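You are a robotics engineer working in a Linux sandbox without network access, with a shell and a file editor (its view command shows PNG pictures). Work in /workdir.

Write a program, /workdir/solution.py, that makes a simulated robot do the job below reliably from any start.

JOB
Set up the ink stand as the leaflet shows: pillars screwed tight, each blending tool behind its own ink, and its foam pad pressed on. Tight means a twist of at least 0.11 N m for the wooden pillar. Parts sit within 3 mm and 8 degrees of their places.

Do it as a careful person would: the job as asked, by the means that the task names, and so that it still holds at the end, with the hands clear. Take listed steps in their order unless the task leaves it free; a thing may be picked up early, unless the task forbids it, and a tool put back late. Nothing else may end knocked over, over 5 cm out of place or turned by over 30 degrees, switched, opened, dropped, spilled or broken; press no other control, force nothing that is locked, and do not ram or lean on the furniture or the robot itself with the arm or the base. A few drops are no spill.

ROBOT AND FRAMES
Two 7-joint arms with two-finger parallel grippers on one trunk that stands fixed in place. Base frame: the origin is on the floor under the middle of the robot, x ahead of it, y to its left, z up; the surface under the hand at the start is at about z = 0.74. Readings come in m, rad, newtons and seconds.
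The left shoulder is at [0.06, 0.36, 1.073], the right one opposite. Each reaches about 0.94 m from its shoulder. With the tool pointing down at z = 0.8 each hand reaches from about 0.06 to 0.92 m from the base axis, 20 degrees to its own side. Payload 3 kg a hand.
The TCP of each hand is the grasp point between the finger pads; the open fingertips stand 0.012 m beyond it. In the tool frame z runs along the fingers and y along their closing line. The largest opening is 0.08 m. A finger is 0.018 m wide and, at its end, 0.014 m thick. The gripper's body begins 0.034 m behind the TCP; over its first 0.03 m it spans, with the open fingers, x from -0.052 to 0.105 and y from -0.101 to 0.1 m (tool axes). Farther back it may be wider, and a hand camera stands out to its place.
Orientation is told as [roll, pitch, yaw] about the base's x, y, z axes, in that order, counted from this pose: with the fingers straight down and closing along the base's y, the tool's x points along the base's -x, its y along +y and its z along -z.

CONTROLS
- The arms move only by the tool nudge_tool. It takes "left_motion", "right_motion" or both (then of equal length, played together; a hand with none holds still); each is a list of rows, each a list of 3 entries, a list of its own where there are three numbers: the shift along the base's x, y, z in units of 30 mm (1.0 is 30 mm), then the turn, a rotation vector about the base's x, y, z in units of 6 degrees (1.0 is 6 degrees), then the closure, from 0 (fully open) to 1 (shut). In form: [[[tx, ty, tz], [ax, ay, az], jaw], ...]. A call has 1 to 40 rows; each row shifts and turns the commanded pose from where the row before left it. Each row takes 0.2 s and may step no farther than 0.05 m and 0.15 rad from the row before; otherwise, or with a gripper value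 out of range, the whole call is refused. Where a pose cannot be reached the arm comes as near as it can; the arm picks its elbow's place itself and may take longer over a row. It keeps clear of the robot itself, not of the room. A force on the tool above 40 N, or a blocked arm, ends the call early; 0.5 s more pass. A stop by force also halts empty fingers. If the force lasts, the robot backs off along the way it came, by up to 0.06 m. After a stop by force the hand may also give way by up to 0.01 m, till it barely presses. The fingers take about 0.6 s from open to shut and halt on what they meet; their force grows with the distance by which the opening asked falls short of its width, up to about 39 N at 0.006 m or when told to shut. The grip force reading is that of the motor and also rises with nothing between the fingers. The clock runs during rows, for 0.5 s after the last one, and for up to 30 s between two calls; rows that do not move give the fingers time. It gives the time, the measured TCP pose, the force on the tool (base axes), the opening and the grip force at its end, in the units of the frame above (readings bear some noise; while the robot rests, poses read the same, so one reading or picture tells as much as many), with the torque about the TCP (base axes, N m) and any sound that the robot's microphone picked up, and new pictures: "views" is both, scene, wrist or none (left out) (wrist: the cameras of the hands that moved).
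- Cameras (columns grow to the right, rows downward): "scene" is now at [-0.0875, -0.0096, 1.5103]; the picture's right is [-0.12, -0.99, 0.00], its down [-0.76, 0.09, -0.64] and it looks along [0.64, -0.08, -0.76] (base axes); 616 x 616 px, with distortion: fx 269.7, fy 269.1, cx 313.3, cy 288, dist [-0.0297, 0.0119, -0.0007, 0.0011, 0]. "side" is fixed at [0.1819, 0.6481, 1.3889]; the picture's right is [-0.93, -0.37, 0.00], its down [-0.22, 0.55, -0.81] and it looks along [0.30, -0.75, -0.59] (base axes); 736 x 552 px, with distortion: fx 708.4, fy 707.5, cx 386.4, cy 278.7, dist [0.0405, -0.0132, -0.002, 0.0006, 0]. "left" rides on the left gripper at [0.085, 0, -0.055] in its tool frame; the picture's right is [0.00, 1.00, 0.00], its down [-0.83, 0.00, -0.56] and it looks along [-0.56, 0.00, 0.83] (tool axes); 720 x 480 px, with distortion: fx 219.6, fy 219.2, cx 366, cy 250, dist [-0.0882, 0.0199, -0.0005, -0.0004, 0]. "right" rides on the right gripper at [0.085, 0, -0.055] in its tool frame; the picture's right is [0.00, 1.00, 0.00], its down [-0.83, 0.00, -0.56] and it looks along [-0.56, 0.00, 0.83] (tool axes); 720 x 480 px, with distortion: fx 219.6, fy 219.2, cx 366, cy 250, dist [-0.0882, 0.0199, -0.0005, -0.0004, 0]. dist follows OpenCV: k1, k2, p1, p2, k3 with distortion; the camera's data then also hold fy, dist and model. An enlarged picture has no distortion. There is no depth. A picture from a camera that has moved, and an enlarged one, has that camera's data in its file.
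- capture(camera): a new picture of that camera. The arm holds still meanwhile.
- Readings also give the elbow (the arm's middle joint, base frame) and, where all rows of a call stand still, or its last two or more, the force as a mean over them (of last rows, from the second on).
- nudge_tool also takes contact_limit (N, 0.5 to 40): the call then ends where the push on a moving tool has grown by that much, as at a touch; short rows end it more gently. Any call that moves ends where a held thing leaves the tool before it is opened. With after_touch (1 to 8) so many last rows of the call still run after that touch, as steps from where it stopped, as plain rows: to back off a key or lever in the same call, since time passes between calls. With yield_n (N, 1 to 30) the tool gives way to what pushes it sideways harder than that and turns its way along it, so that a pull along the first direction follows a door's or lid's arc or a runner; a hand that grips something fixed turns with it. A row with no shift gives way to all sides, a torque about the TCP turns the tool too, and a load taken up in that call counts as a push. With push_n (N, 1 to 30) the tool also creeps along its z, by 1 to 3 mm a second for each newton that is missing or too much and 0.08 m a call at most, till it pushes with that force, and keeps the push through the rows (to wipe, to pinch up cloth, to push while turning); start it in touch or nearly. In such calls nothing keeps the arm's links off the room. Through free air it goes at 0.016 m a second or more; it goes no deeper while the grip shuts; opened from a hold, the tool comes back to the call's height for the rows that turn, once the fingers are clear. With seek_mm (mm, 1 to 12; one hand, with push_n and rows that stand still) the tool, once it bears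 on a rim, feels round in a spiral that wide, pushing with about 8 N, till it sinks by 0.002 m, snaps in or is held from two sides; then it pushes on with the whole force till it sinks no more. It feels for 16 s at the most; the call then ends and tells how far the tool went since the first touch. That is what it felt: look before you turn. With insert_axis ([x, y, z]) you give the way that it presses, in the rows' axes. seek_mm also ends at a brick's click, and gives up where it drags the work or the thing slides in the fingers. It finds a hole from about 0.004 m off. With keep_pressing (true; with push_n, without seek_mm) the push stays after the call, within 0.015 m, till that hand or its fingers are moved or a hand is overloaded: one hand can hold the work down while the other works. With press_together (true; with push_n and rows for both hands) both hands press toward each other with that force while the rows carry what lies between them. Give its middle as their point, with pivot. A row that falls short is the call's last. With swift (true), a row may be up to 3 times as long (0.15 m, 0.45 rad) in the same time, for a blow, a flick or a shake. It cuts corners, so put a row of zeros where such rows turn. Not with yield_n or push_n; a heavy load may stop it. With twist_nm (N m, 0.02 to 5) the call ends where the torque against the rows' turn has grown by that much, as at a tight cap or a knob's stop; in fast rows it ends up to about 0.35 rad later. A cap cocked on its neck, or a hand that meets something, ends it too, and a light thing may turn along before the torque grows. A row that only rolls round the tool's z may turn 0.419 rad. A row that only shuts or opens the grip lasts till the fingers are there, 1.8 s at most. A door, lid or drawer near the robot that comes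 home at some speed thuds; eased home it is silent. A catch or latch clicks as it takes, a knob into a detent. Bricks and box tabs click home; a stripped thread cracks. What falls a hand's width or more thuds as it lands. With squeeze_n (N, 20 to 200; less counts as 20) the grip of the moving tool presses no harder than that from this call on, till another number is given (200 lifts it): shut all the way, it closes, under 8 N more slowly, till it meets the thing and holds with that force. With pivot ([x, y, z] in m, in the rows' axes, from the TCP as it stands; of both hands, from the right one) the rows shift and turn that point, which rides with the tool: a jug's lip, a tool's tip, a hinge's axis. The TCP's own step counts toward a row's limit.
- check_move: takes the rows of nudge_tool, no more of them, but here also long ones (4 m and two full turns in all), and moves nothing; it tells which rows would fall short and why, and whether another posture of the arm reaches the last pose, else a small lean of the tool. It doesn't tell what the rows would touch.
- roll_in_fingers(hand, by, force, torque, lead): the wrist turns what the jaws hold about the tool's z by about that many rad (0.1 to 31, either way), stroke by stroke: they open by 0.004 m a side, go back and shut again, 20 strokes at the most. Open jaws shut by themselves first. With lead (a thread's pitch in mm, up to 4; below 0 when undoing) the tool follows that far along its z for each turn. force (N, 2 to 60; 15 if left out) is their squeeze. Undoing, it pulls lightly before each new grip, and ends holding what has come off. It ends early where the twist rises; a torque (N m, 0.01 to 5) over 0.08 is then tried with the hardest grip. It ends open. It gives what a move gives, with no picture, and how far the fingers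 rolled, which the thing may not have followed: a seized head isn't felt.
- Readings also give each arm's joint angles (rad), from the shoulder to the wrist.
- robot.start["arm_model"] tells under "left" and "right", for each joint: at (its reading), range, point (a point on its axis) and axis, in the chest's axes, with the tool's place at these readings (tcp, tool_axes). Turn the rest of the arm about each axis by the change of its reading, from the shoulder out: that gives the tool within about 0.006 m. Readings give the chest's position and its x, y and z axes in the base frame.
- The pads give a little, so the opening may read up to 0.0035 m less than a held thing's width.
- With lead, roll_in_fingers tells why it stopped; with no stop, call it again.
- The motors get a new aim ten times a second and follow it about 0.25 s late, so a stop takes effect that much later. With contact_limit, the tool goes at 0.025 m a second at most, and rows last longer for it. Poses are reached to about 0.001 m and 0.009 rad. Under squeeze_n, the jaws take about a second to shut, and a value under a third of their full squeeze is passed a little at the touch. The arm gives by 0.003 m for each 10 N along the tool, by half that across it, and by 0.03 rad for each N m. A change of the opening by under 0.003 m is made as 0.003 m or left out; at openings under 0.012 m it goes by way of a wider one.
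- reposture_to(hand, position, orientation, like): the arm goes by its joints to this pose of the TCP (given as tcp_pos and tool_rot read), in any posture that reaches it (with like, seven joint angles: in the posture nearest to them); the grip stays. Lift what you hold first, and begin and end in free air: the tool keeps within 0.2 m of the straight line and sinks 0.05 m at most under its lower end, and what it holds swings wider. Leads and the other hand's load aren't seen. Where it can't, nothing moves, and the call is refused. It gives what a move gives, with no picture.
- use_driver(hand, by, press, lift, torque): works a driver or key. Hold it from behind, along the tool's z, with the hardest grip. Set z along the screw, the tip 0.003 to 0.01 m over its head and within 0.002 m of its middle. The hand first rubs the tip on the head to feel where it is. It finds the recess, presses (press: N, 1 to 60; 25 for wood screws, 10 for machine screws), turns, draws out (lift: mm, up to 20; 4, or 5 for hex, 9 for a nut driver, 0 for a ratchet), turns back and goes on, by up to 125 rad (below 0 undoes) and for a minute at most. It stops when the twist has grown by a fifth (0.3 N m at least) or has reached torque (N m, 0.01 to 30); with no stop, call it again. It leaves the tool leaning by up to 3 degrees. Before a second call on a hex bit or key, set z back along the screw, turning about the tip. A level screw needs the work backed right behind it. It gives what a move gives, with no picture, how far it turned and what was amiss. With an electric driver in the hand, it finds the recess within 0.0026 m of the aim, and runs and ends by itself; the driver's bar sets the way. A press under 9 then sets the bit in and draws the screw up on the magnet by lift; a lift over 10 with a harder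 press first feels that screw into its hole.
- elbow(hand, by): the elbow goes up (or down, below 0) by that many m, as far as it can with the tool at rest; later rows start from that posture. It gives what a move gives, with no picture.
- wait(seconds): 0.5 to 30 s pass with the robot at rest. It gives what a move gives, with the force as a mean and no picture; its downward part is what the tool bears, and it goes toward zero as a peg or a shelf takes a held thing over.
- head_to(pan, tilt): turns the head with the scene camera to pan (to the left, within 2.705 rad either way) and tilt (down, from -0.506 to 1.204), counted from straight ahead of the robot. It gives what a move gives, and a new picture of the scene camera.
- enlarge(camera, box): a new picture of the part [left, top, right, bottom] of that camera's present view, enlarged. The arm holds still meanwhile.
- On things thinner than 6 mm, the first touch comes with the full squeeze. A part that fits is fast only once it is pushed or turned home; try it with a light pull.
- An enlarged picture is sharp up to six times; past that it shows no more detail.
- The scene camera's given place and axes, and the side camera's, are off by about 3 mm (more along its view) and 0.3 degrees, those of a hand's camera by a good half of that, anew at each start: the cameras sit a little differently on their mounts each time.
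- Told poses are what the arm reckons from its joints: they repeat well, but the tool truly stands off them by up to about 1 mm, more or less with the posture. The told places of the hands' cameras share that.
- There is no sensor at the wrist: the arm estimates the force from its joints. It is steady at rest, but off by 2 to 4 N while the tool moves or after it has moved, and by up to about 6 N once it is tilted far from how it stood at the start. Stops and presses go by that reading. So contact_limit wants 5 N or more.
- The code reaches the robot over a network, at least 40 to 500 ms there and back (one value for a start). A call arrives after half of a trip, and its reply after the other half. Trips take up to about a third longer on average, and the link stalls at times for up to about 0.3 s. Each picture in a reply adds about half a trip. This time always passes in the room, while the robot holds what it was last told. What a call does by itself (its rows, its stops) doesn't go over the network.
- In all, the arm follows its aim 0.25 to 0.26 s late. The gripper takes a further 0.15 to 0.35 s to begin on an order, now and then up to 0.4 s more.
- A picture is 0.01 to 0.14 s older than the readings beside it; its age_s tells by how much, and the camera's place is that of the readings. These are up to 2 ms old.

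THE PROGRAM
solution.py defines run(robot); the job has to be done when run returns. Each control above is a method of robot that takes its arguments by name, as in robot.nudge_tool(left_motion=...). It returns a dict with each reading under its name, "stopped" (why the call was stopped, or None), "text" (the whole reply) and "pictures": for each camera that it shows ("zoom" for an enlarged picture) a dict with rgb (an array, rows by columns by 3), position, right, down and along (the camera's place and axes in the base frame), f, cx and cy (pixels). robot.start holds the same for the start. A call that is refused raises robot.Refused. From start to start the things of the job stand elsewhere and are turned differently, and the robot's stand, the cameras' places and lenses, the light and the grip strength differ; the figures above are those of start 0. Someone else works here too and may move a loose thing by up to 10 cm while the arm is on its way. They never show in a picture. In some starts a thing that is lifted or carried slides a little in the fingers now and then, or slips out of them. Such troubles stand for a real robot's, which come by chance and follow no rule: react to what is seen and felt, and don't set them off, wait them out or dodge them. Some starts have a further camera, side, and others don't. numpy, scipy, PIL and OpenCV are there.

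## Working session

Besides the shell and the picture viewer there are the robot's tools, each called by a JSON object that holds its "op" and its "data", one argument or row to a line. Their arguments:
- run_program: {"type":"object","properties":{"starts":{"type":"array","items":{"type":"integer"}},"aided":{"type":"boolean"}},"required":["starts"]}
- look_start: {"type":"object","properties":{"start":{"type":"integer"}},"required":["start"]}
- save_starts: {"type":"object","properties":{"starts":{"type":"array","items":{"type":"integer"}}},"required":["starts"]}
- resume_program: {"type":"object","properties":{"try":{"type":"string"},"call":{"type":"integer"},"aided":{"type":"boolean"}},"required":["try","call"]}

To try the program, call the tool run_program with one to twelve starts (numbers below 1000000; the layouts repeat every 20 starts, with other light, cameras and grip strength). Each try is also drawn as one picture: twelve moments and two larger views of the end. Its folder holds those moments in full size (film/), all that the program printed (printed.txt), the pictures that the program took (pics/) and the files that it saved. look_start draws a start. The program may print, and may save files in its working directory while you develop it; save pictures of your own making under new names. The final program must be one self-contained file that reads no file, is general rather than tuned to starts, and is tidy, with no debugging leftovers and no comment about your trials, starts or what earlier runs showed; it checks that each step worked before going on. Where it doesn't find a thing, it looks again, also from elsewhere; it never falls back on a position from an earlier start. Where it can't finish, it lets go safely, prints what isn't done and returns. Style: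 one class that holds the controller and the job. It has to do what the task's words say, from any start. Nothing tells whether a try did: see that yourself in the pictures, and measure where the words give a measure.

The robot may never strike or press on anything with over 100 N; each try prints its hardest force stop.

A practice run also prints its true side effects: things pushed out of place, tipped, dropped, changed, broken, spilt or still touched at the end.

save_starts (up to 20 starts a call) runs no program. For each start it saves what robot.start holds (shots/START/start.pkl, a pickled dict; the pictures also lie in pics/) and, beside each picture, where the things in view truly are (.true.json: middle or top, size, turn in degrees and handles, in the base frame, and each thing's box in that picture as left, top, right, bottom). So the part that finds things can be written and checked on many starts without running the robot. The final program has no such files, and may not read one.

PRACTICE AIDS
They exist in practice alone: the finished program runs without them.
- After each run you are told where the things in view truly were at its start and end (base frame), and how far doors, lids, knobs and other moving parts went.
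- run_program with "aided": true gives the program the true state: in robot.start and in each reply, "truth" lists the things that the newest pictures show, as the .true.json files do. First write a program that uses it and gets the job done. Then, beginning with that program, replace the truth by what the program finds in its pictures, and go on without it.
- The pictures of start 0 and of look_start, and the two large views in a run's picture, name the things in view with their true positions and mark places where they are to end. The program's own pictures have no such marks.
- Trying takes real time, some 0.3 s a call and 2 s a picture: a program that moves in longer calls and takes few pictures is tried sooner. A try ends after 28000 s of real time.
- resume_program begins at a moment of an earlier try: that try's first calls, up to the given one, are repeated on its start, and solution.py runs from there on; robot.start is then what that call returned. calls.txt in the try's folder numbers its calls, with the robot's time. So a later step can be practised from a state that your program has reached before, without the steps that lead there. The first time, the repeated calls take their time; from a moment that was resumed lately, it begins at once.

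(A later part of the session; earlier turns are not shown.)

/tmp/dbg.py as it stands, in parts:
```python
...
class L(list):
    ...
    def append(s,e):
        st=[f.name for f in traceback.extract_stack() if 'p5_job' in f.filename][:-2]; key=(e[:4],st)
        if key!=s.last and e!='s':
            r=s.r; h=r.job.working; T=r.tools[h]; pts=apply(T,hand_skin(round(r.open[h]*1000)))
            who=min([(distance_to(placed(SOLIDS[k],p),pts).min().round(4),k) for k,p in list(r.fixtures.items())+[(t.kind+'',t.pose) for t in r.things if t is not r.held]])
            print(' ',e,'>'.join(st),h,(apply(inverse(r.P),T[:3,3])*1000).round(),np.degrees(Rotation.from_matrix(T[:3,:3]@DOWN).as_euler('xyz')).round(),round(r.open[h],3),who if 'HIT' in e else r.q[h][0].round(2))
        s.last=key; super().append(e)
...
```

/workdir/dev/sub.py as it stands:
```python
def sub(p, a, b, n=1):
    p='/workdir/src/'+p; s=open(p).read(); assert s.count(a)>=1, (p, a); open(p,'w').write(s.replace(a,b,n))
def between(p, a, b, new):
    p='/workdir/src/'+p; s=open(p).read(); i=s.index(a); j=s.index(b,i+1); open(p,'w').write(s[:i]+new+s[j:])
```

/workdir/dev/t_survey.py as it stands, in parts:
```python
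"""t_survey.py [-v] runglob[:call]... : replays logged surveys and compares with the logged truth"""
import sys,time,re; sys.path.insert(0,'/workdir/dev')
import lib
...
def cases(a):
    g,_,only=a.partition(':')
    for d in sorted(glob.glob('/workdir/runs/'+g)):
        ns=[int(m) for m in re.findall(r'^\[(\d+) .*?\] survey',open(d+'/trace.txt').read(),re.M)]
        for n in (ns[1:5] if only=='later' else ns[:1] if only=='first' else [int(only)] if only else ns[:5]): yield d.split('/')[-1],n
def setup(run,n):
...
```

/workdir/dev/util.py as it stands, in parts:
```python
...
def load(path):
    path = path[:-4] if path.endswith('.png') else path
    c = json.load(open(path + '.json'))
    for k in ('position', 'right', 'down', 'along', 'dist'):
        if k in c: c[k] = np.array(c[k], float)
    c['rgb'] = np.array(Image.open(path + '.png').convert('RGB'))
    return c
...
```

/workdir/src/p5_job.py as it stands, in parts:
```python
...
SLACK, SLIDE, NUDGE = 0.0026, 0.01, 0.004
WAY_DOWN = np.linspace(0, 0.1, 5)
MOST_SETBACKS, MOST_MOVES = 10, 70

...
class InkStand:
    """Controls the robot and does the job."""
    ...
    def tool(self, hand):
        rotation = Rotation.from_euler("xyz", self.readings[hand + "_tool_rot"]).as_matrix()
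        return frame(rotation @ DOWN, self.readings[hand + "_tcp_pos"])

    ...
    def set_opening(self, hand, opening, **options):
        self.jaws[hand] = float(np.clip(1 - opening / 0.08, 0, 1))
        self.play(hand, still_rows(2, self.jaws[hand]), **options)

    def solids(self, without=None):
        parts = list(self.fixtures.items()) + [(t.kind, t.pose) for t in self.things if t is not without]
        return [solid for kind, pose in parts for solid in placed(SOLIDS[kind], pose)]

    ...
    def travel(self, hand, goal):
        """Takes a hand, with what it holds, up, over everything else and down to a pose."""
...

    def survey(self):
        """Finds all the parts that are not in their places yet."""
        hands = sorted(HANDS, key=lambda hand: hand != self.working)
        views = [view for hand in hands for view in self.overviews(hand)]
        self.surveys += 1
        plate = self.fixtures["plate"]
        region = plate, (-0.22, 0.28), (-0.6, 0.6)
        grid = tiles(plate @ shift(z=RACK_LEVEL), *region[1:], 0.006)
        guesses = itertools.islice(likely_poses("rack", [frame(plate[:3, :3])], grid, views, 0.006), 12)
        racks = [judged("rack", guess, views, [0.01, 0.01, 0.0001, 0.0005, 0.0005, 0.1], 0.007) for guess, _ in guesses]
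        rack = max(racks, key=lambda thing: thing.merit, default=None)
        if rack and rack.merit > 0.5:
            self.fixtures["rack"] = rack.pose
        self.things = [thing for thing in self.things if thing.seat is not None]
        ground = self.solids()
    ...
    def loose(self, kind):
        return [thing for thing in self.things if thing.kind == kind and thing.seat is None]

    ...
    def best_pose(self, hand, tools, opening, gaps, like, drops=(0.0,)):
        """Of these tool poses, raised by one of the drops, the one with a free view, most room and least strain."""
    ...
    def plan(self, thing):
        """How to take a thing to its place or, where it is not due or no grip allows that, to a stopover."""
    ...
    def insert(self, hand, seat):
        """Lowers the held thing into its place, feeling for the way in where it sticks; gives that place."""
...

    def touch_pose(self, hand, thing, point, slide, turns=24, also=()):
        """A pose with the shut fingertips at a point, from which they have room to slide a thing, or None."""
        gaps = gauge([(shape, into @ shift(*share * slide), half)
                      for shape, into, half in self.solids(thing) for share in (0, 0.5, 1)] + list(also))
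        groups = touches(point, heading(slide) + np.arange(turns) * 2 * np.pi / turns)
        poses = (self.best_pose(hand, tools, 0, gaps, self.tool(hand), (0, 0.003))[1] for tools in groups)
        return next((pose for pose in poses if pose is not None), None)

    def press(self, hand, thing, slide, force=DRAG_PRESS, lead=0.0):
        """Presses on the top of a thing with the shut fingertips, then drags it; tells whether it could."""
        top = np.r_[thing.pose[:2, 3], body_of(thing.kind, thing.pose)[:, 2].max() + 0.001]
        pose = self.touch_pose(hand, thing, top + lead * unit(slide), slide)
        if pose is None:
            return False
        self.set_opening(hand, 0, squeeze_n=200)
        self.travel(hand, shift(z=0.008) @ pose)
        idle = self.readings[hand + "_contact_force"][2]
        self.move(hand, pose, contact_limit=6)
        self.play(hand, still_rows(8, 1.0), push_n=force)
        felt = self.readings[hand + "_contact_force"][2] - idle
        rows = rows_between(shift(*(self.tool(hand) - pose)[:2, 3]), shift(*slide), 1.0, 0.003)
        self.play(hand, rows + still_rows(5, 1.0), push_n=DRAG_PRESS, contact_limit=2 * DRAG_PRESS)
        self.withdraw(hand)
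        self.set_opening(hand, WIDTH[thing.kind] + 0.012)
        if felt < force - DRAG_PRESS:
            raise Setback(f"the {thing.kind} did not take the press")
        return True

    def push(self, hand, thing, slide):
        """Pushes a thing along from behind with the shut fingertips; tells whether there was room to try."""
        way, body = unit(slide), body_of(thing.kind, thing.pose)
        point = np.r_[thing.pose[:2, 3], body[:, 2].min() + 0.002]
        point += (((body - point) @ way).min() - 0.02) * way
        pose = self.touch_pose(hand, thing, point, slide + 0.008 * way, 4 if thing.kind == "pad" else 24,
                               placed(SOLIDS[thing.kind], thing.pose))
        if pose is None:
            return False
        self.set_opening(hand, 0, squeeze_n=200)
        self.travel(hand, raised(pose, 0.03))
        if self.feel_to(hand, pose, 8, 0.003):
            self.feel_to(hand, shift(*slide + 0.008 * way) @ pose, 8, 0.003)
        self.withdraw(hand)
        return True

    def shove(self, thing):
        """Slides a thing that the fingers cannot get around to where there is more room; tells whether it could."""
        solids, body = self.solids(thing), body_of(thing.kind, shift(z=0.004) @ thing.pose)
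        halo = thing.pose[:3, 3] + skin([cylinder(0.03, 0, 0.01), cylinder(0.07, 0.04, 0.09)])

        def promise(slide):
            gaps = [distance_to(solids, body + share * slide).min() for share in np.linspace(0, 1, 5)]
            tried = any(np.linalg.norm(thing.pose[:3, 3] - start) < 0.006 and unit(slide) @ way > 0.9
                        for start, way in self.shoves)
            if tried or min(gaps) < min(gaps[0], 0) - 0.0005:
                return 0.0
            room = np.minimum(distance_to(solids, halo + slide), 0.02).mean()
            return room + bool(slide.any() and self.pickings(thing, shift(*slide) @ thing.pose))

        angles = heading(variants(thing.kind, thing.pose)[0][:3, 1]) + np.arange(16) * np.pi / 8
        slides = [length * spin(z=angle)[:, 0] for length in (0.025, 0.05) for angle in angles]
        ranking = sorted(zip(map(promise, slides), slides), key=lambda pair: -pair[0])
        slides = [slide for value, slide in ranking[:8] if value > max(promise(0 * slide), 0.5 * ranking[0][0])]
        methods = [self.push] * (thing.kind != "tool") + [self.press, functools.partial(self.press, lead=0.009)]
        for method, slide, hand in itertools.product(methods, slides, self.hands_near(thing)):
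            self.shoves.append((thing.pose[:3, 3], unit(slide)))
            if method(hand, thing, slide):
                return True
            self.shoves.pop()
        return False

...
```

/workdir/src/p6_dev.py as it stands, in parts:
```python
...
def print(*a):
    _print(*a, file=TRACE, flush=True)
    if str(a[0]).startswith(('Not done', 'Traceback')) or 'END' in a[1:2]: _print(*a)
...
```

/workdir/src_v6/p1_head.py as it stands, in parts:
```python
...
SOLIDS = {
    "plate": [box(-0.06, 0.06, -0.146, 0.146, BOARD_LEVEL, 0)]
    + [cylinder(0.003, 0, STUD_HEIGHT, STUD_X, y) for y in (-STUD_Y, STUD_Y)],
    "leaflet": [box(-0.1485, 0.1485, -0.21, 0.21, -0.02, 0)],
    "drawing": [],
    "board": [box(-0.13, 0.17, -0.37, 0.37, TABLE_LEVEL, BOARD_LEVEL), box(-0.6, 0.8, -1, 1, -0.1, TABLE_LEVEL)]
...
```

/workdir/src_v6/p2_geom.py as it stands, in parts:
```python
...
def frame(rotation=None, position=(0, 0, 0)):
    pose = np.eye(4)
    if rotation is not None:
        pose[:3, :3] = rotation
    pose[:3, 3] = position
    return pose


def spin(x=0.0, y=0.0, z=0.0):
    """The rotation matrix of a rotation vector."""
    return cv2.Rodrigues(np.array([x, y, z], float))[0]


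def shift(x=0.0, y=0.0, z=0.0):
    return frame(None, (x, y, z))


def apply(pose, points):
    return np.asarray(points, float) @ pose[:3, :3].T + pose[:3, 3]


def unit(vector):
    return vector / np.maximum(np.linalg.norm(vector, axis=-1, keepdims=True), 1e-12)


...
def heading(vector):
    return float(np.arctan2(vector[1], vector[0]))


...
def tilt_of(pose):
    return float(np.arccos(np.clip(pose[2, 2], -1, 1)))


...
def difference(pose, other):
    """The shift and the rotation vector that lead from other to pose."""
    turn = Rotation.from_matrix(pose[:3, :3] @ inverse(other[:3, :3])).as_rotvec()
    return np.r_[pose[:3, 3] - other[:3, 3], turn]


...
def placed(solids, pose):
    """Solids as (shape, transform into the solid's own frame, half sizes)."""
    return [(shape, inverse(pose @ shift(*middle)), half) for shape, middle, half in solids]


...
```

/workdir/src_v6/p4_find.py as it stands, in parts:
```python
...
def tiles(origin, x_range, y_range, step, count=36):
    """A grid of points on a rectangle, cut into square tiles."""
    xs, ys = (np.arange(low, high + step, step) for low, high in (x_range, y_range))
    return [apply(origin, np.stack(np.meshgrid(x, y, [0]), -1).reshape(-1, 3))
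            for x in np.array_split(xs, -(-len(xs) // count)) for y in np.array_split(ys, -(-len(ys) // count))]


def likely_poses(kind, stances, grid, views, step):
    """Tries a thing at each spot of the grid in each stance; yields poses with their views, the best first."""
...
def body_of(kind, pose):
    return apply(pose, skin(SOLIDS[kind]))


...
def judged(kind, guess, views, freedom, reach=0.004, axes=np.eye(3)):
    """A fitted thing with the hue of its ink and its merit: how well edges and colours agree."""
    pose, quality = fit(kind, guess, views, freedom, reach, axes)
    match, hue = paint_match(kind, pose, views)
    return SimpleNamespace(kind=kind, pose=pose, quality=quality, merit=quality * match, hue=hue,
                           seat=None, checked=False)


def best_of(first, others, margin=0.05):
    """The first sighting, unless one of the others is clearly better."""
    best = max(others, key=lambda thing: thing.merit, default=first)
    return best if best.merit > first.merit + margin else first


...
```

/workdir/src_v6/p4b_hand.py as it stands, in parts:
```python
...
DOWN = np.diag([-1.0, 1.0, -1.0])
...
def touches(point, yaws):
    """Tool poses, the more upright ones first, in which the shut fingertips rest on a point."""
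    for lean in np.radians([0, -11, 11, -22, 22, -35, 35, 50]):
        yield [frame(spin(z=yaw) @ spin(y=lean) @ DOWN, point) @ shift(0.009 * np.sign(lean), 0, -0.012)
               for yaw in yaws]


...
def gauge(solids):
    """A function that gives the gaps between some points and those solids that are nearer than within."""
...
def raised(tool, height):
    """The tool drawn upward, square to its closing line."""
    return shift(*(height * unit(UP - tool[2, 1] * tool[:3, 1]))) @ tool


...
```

```bash
cd /workdir; grep "inspect pad\|LOOSE\|holds\|IN PLACE\|before the\|Setback\|stopped" runs/051_start52/trace.txt | sed 's/ [0-9]*s cpu[0-9]*//; s/, / /g; s/ yaw [-0-9.]* |//; s/inspect pad//' | cut -c1-100 | head -62
```

```text
[921]  0.96 218 [434.9 220.2 755.8] tilt 0.0 blue err [-0.1 0.2 0.8] t0
[934]  0.97 220 [554.9 -36.2 863.5] tilt 0.0 blue err [-0.1 -0.2 0.5] t0
[934] IN PLACE pad [-0.2 0.6 0.3] 0.0
[940]  0.91 219 [558.8 -36.1 863.6] tilt 0.0 blue err [-0.2 0.9 0.6] t0
[942]  0.91 221 [558.8 -36.1 863.6] tilt 0.0 blue err [-0.2 0.9 0.6] t0
[945] Note LOOSE
[946]  0.96 220 [554.7 -36.0 863.5] tilt 0.0 blue err [-0.3 1.0 0.5] t0
[946] IN PLACE pad [-0.4 0.7 0.3] 0.0
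[946] END before the press: False True
[954]  0.97 220 [554.9 -35.9 863.5] tilt 0.0 blue err [-0.1 0.1 0.5] t0
[958]  0.82 218 [559.1 -36.0 865.0] tilt 4.8 blue err [0.1 -0.0 1.0] t7
[960]  0.92 220 [555.8 -35.3 863.6] tilt 0.0 blue err [-0.2 0.7 0.6] t0
[963] holds
[964]  0.96 220 [554.2 -35.7 863.6] tilt 0.0 blue err [0.2 0.3 0.6] t0
[964] IN PLACE pad [-0.5 -0.2 0.4] 0.0
[968]  0.93 1 [434.9 160.2 755.8] tilt 0.0 red err [-0.1 0.2 0.8] t0
[986]  0.96 0 [555.2 -124.4 863.5] tilt 0.0 red err [0.2 0.6 0.5] t0
[986] IN PLACE pad [-0.4 0.4 0.3] 0.0
[990]  0.89 3 [558.2 -124.4 864.5] tilt 3.5 red err [0.2 0.6 0.5] t5
[992]  0.92 3 [556.1 -124.5 863.5] tilt 0.0 red err [0.1 0.5 0.5] t0
[995] holds
[996]  0.96 0 [555.3 -124.9 863.4] tilt 0.0 red err [0.3 0.1 0.4] t0
[996] IN PLACE pad [-0.3 -0.2 0.3] 0.0
[996] END before the press: True True
[1004]  0.96 1 [554.6 -124.9 863.5] tilt 0.0 red err [-0.4 0.1 0.5] t0
[1008]  0.88 2 [558.7 -125.1 864.8] tilt 4.3 red err [-0.3 -0.1 0.8] t6
[1010]  0.91 2 [556.2 -125.0 863.5] tilt 0.0 red err [0.2 -0.0 0.5] t0
[1013] holds
[1014]  0.96 0 [554.5 -125.5 863.4] tilt 0.0 red err [-0.5 0.5 0.4] t0
[1014] NOT IN PLACE pad [-0.0 -1.6 0.3] 0.0
[1022]  0.96 0 [555.1 -123.9 863.5] tilt 0.0 red err [0.1 0.1 0.5] t0
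[1026]  0.87 3 [559.2 -123.7 864.8] tilt 4.2 red err [0.2 0.3 0.8] t6
[1028]  0.92 3 [556.5 -124.1 863.5] tilt 0.0 red err [-0.5 -0.1 0.5] t0
[1031] holds
[1032]  0.96 0 [554.6 -124.1 863.5] tilt 0.0 red err [-0.4 -0.1 0.5] t0
[1032] IN PLACE pad [0.0 -0.2 0.3] 0.0
[1036]  0.96 44 [505.1 130.2 755.8] tilt 0.0 yellow err [0.1 0.2 0.8] t0
[1051]  0.96 47 [555.2 -169.4 863.3] tilt 0.0 yellow err [0.2 -0.4 0.3] t0
[1051] IN PLACE pad [-0.1 -0.4 0.2] 0.0
[1057]  0.87 44 [559.0 -168.9 864.7] tilt 4.4 yellow err [0.0 0.1 0.7] t6
[1059]  0.93 45 [556.5 -169.1 863.4] tilt 0.0 yellow err [-0.5 -0.1 0.4] t0
[1062] holds
[1063]  0.97 46 [554.9 -168.9 863.3] tilt 0.0 yellow err [-0.1 0.1 0.3] t0
[1063] IN PLACE pad [-0.4 0.1 0.1] 0.0
[1063] END before the press: True True
[1071]  0.97 47 [554.8 -168.0 863.3] tilt 0.0 yellow err [-0.2 0.0 0.3] t0
[1075]  0.91 45 [558.6 -168.0 864.6] tilt 3.5 yellow err [-0.4 -0.0 0.6] t5
[1077]  0.94 44 [556.5 -167.7 863.3] tilt 0.0 yellow err [-0.5 0.3 0.3] t0
[1080] holds
[1081]  0.96 47 [554.9 -168.2 863.3] tilt 0.0 yellow err [-0.1 -0.2 0.3] t0
[1081] IN PLACE pad [0.5 -0.4 0.2] 0.0
[1085]  0.96 27 [491.9 188.3 755.8] tilt 0.0 brown err [-0.1 0.3 0.8] t0
[1102]  0.96 24 [555.7 8.4 863.5] tilt 0.0 brown err [-0.3 0.4 0.5] t0
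[1102] IN PLACE pad [0.0 0.6 0.3] 0.0
[1108]  0.82 27 [559.3 8.2 864.8] tilt 5.1 brown err [0.3 0.2 0.8] t7
[1110]  0.9 24 [556.3 8.7 863.6] tilt 0.0 brown err [0.3 0.7 0.6] t0
[1113] holds
[1114]  0.95 24 [556.2 8.7 863.6] tilt 0.0 brown err [0.2 0.7 0.6] t0
[1114] IN PLACE pad [0.5 0.9 0.3] 0.0
[1114] END before the press: True True
[1122]  0.96 24 [554.6 8.8 863.6] tilt 0.0 brown err [-0.4 -0.2 0.6] t0
[1126]  0.88 26 [558.6 8.8 864.4] tilt 4.2 brown err [-0.4 -0.2 0.4] t6
```

```bash
cd /workdir && PYTHONPATH=dev python - <<'EOF'
from sub import *
between('p5_job.py','    def touch_pose(','    def press(','''    def touch_pose(self, hand, thing, point, slide, yaws=ALL_ROUND, opening=0.0, also=()):
        """A pose with the fingertips at a point, from which they have room to slide a thing, or None."""
        gaps = gauge([(shape, into @ shift(*share * slide), half)
                      for shape, into, half in self.solids(thing) for share in (0, 0.5, 1)] + list(also))
        groups = touches(point, heading(slide) + yaws)
        poses = (self.best_pose(hand, tools, opening, gaps, self.tool(hand), (0, 0.003))[1] for tools in groups)
        return next((pose for pose in poses if pose is not None), None)

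''')
between('p5_job.py','    def push(','        self.travel(hand, raised(pose, 0.03))\n        if self.feel_to','''    def push(self, hand, thing, slide, opening):
        """Pushes a thing along with the shut fingertips, or draws it with one open finger; tells whether it could."""
        way, body = unit(slide), body_of(thing.kind, thing.pose)
        point = np.r_[thing.pose[:2, 3], body[:, 2].min() + 0.002]
        point += (((body - point) @ way).min() + (opening / 2 - 0.005 if opening else -0.02)) * way
        yaws = ALL_ROUND[6::12] if opening else ALL_ROUND[::6] if thing.kind == "pad" else ALL_ROUND
        pose = self.touch_pose(hand, thing, point, slide + 0.008 * way, yaws, opening,
                               placed(SOLIDS[thing.kind], thing.pose))
        if pose is None:
            return False
        self.set_opening(hand, opening, squeeze_n=200)
''')
sub('p5_job.py','''        methods = [self.push] * (thing.kind != "tool") + [self.press, functools.partial(self.press, lead=0.009)]
''','''        pushes = [functools.partial(self.push, opening=opening) for opening in (0.0, 0.078)]
        drags = [functools.partial(self.press, lead=lead) for lead in (0.0, 0.009)]
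        methods = {"tool": drags, "pad": pushes}.get(thing.kind, pushes + drags)
''')
sub('p5_job.py','WAY_DOWN = np.linspace(0, 0.1, 5)\n','WAY_DOWN, ALL_ROUND = np.linspace(0, 0.1, 5), np.arange(24) * np.pi / 12\n')
sub('p5_job.py','''    def survey(self):
''','''    def follow_plate(self, views):
        """Should the board have slid, takes note of where the plate and all that is built on it now are."""
        plate = self.fixtures["plate"]
        turns = [frame(plate[:3, :3] @ spin(z=angle)) for angle in (-0.06, 0, 0.06)]
        others = likely_poses("plate", turns, tiles(plate, (-0.07, 0.07), (-0.07, 0.07), 0.005), views, 0.005)
        seen = [judged("plate", guess, views, [0.01, 0.01, 0.0001, 0.0005, 0.0005, 0.05], 0.005)
                for guess in [plate] + [pose for pose, _ in itertools.islice(others, 4)]]
        now = best_of(seen[0], seen[1:])
        if now.merit > 0.4 and np.linalg.norm(difference(now.pose, plate) * [1, 1, 0, 0, 0, 0.15]) > 0.002:
            motion = now.pose @ inverse(plate)
            self.fixtures["plate"] = self.fixtures["board"] = now.pose
            self.plates = {hand: motion @ pose for hand, pose in self.plates.items()}
            for thing in self.things:
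                thing.pose = motion @ thing.pose

    def survey(self):
''')
sub('p5_job.py','''        self.surveys += 1
''','''        self.surveys += 1
        self.follow_plate(views)
''')
EOF
cat > dev/t_plate.py <<'EOF'
import sys; sys.path.insert(0,'/workdir/dev'); args=sys.argv[1:]; sys.argv=sys.argv[:1]
import t_survey as ts, lib
from t_survey import *
J=lib.judged; S=[]
def jd(*a,**k): S.append(J(*a,**k)); return S[-1]
lib.judged=jd
def job(c):
    s,V,T=setup(*c); p=s.fixtures['plate']; t=time.time(); S.clear(); s.follow_plate([v for v,_ in V]); b=best_of(S[0],S[1:])
    return f"{c[0][4:].replace('start','')}:{c[1]} m{S[0].merit:.2f}/{b.merit:.2f} {(difference(b.pose,p)[[0,1,5]]*[1000,1000,150]).round(1).tolist()}".replace(', ',',')+(' MOVED' if s.fixtures['plate'] is not p else ''), time.time()-t
with Pool(2) as p: R=p.map(job,[c for a in args for c in cases(a)])
print('; '.join(r for r,_ in R), 'secs',max(t for _,t in R))
EOF
OMP_NUM_THREADS=1 timeout 500 python dev/t_plate.py 047_start55:1057 047_start55:1109 047_start55:1208 '047_*:later' '046_start41:later' '046_*:first' 047_start52:1326 2>&1 | tail -5
```

```text
55:1057 m0.74/0.74 [0.2,0.1,0.2]; 55:1109 m0.55/0.75 [2.5,26.9,-0.5] MOVED; 55:1208 m0.57/0.76 [1.7,26.7,-0.2] MOVED; 44:160 m0.97/0.97 [0.5,0.1,-0.1]; 44:271 m0.94/0.94 [0.6,-0.0,-0.2]; 44:358 m0.83/0.83 [0.9,-0.6,-0.5]; 44:444 m0.77/0.77 [0.9,0.6,-0.0]; 46:141 m0.90/0.90 [0.7,-0.4,-0.6]; 46:284 m0.74/0.74 [0.3,-1.0,-0.4]; 46:416 m0.75/0.75 [0.9,-0.8,-0.5]; 46:463 m0.75/0.75 [0.6,-0.8,-0.3]; 52:111 m0.96/0.96 [-0.4,-0.2,0.4]; 52:178 m0.95/0.95 [-0.5,-0.0,0.4]; 52:419 m0.76/0.76 [-1.1,-0.9,0.4]; 52:484 m0.76/0.76 [-0.9,-0.7,0.4]; 55:141 m0.84/0.84 [0.0,0.2,-0.1]; 55:300 m0.77/0.77 [-0.1,-1.1,0.1]; 55:336 m0.80/0.80 [-0.1,-0.6,0.1]; 55:470 m0.75/0.75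 [-0.0,-0.5,-0.1]; 41:375 m0.74/0.74 [0.4,-1.4,-0.3]; 41:442 m0.65/0.65 [0.3,-1.2,-0.5]; 41:499 m0.73/0.73 [0.5,-1.3,0.0]; 41:529 m0.72/0.72 [0.5,-1.3,-0.4]; 41:74 m0.92/0.92 [0.7,-1.3,-0.7]; 43:74 m0.92/0.92 [0.6,0.7,-0.2]; 47:74 m0.88/0.88 [-1.0,-0.3,-0.5]; 49:74 m0.89/0.89 [-0.3,-0.2,-0.6]; 52:1326 m0.72/0.72 [-0.5,-0.4,0.6] secs 1.31160569190979
```

```bash
cd /workdir && sed -i 's/\[1, 1, 0, 0, 0, 0.15\]) > 0.002:/[1, 1, 0, 0, 0, 0.15]) > 0.003:/' src/p5_job.py && cat > dev/t_shove.py <<'EOF'
"""t_shove.py run:call ... : which shove would be made from that ADVANCE state"""
import sys,time; sys.path.insert(0,'/workdir/dev')
from lib import *
for a in sys.argv[1:]:
    run,n=a.split(':'); S=pickle.load(open(f'/workdir/runs/{run}/log.pkl','rb'))[1]; k=max(x for x in S if x<=int(n))
    s=InkStand.__new__(InkStand); vars(s).update(pickle.loads(S[k])); s.shoves=[]; P=inverse(s.fixtures['plate'])
    s.set_opening=lambda h,o,**k:print('  opening',o,h,end=' '); s.withdraw=lambda *a:0; s.feel_to=lambda *a:True
    s.travel=lambda h,p:print('tool',(apply(P,p[:3,3])*1000).round(),np.degrees(Rotation.from_matrix(p[:3,:3]@DOWN).as_euler('xyz')).round(),end=' ')
    for t in s.loose('pad'):
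        t0=time.time(); print(a,(apply(P,t.pose[:3,3])*1000).round(),round(np.degrees(tilt_of(t.pose))),'plan',bool(s.plan(t)),end=' ')
        ok=s.shove(t); print(ok, ok and s.shoves[-1][1].round(2),round(time.time()-t0))
EOF
OMP_NUM_THREADS=1 timeout 500 python dev/t_shove.py 047_start55:1011 047_start52:1326 047_start44:1019
```

```text
047_start55:1011 [104. 141. -13.] 1 plan False False False 45
047_start55:1011 [ 20. 169. -13.] 1 plan False False False 26
047_start52:1326 [ 1. 90.  6.] 179 plan False False False 17
047_start52:1326 [ 40. 169. -13.] 0 plan False False False 18
047_start44:1019 [ 77. 103.  -3.] 90 plan False False False 22
047_start44:1019 [-31.   3.  13.] 151 plan False False False 23
```

```bash
cd /workdir && ls && wc -l src/*.py
```

```text
data
dev
pics
runs
shots
solution.py
src
src_v1
src_v2
src_v3
src_v3pre
src_v4
src_v5
src_v6
start0
   122 src/p1_head.py
   120 src/p2_geom.py
   191 src/p3_vision.py
   289 src/p4_find.py
   201 src/p4b_hand.py
   858 src/p5_job.py
   122 src/p6_dev.py
  1903 total
```

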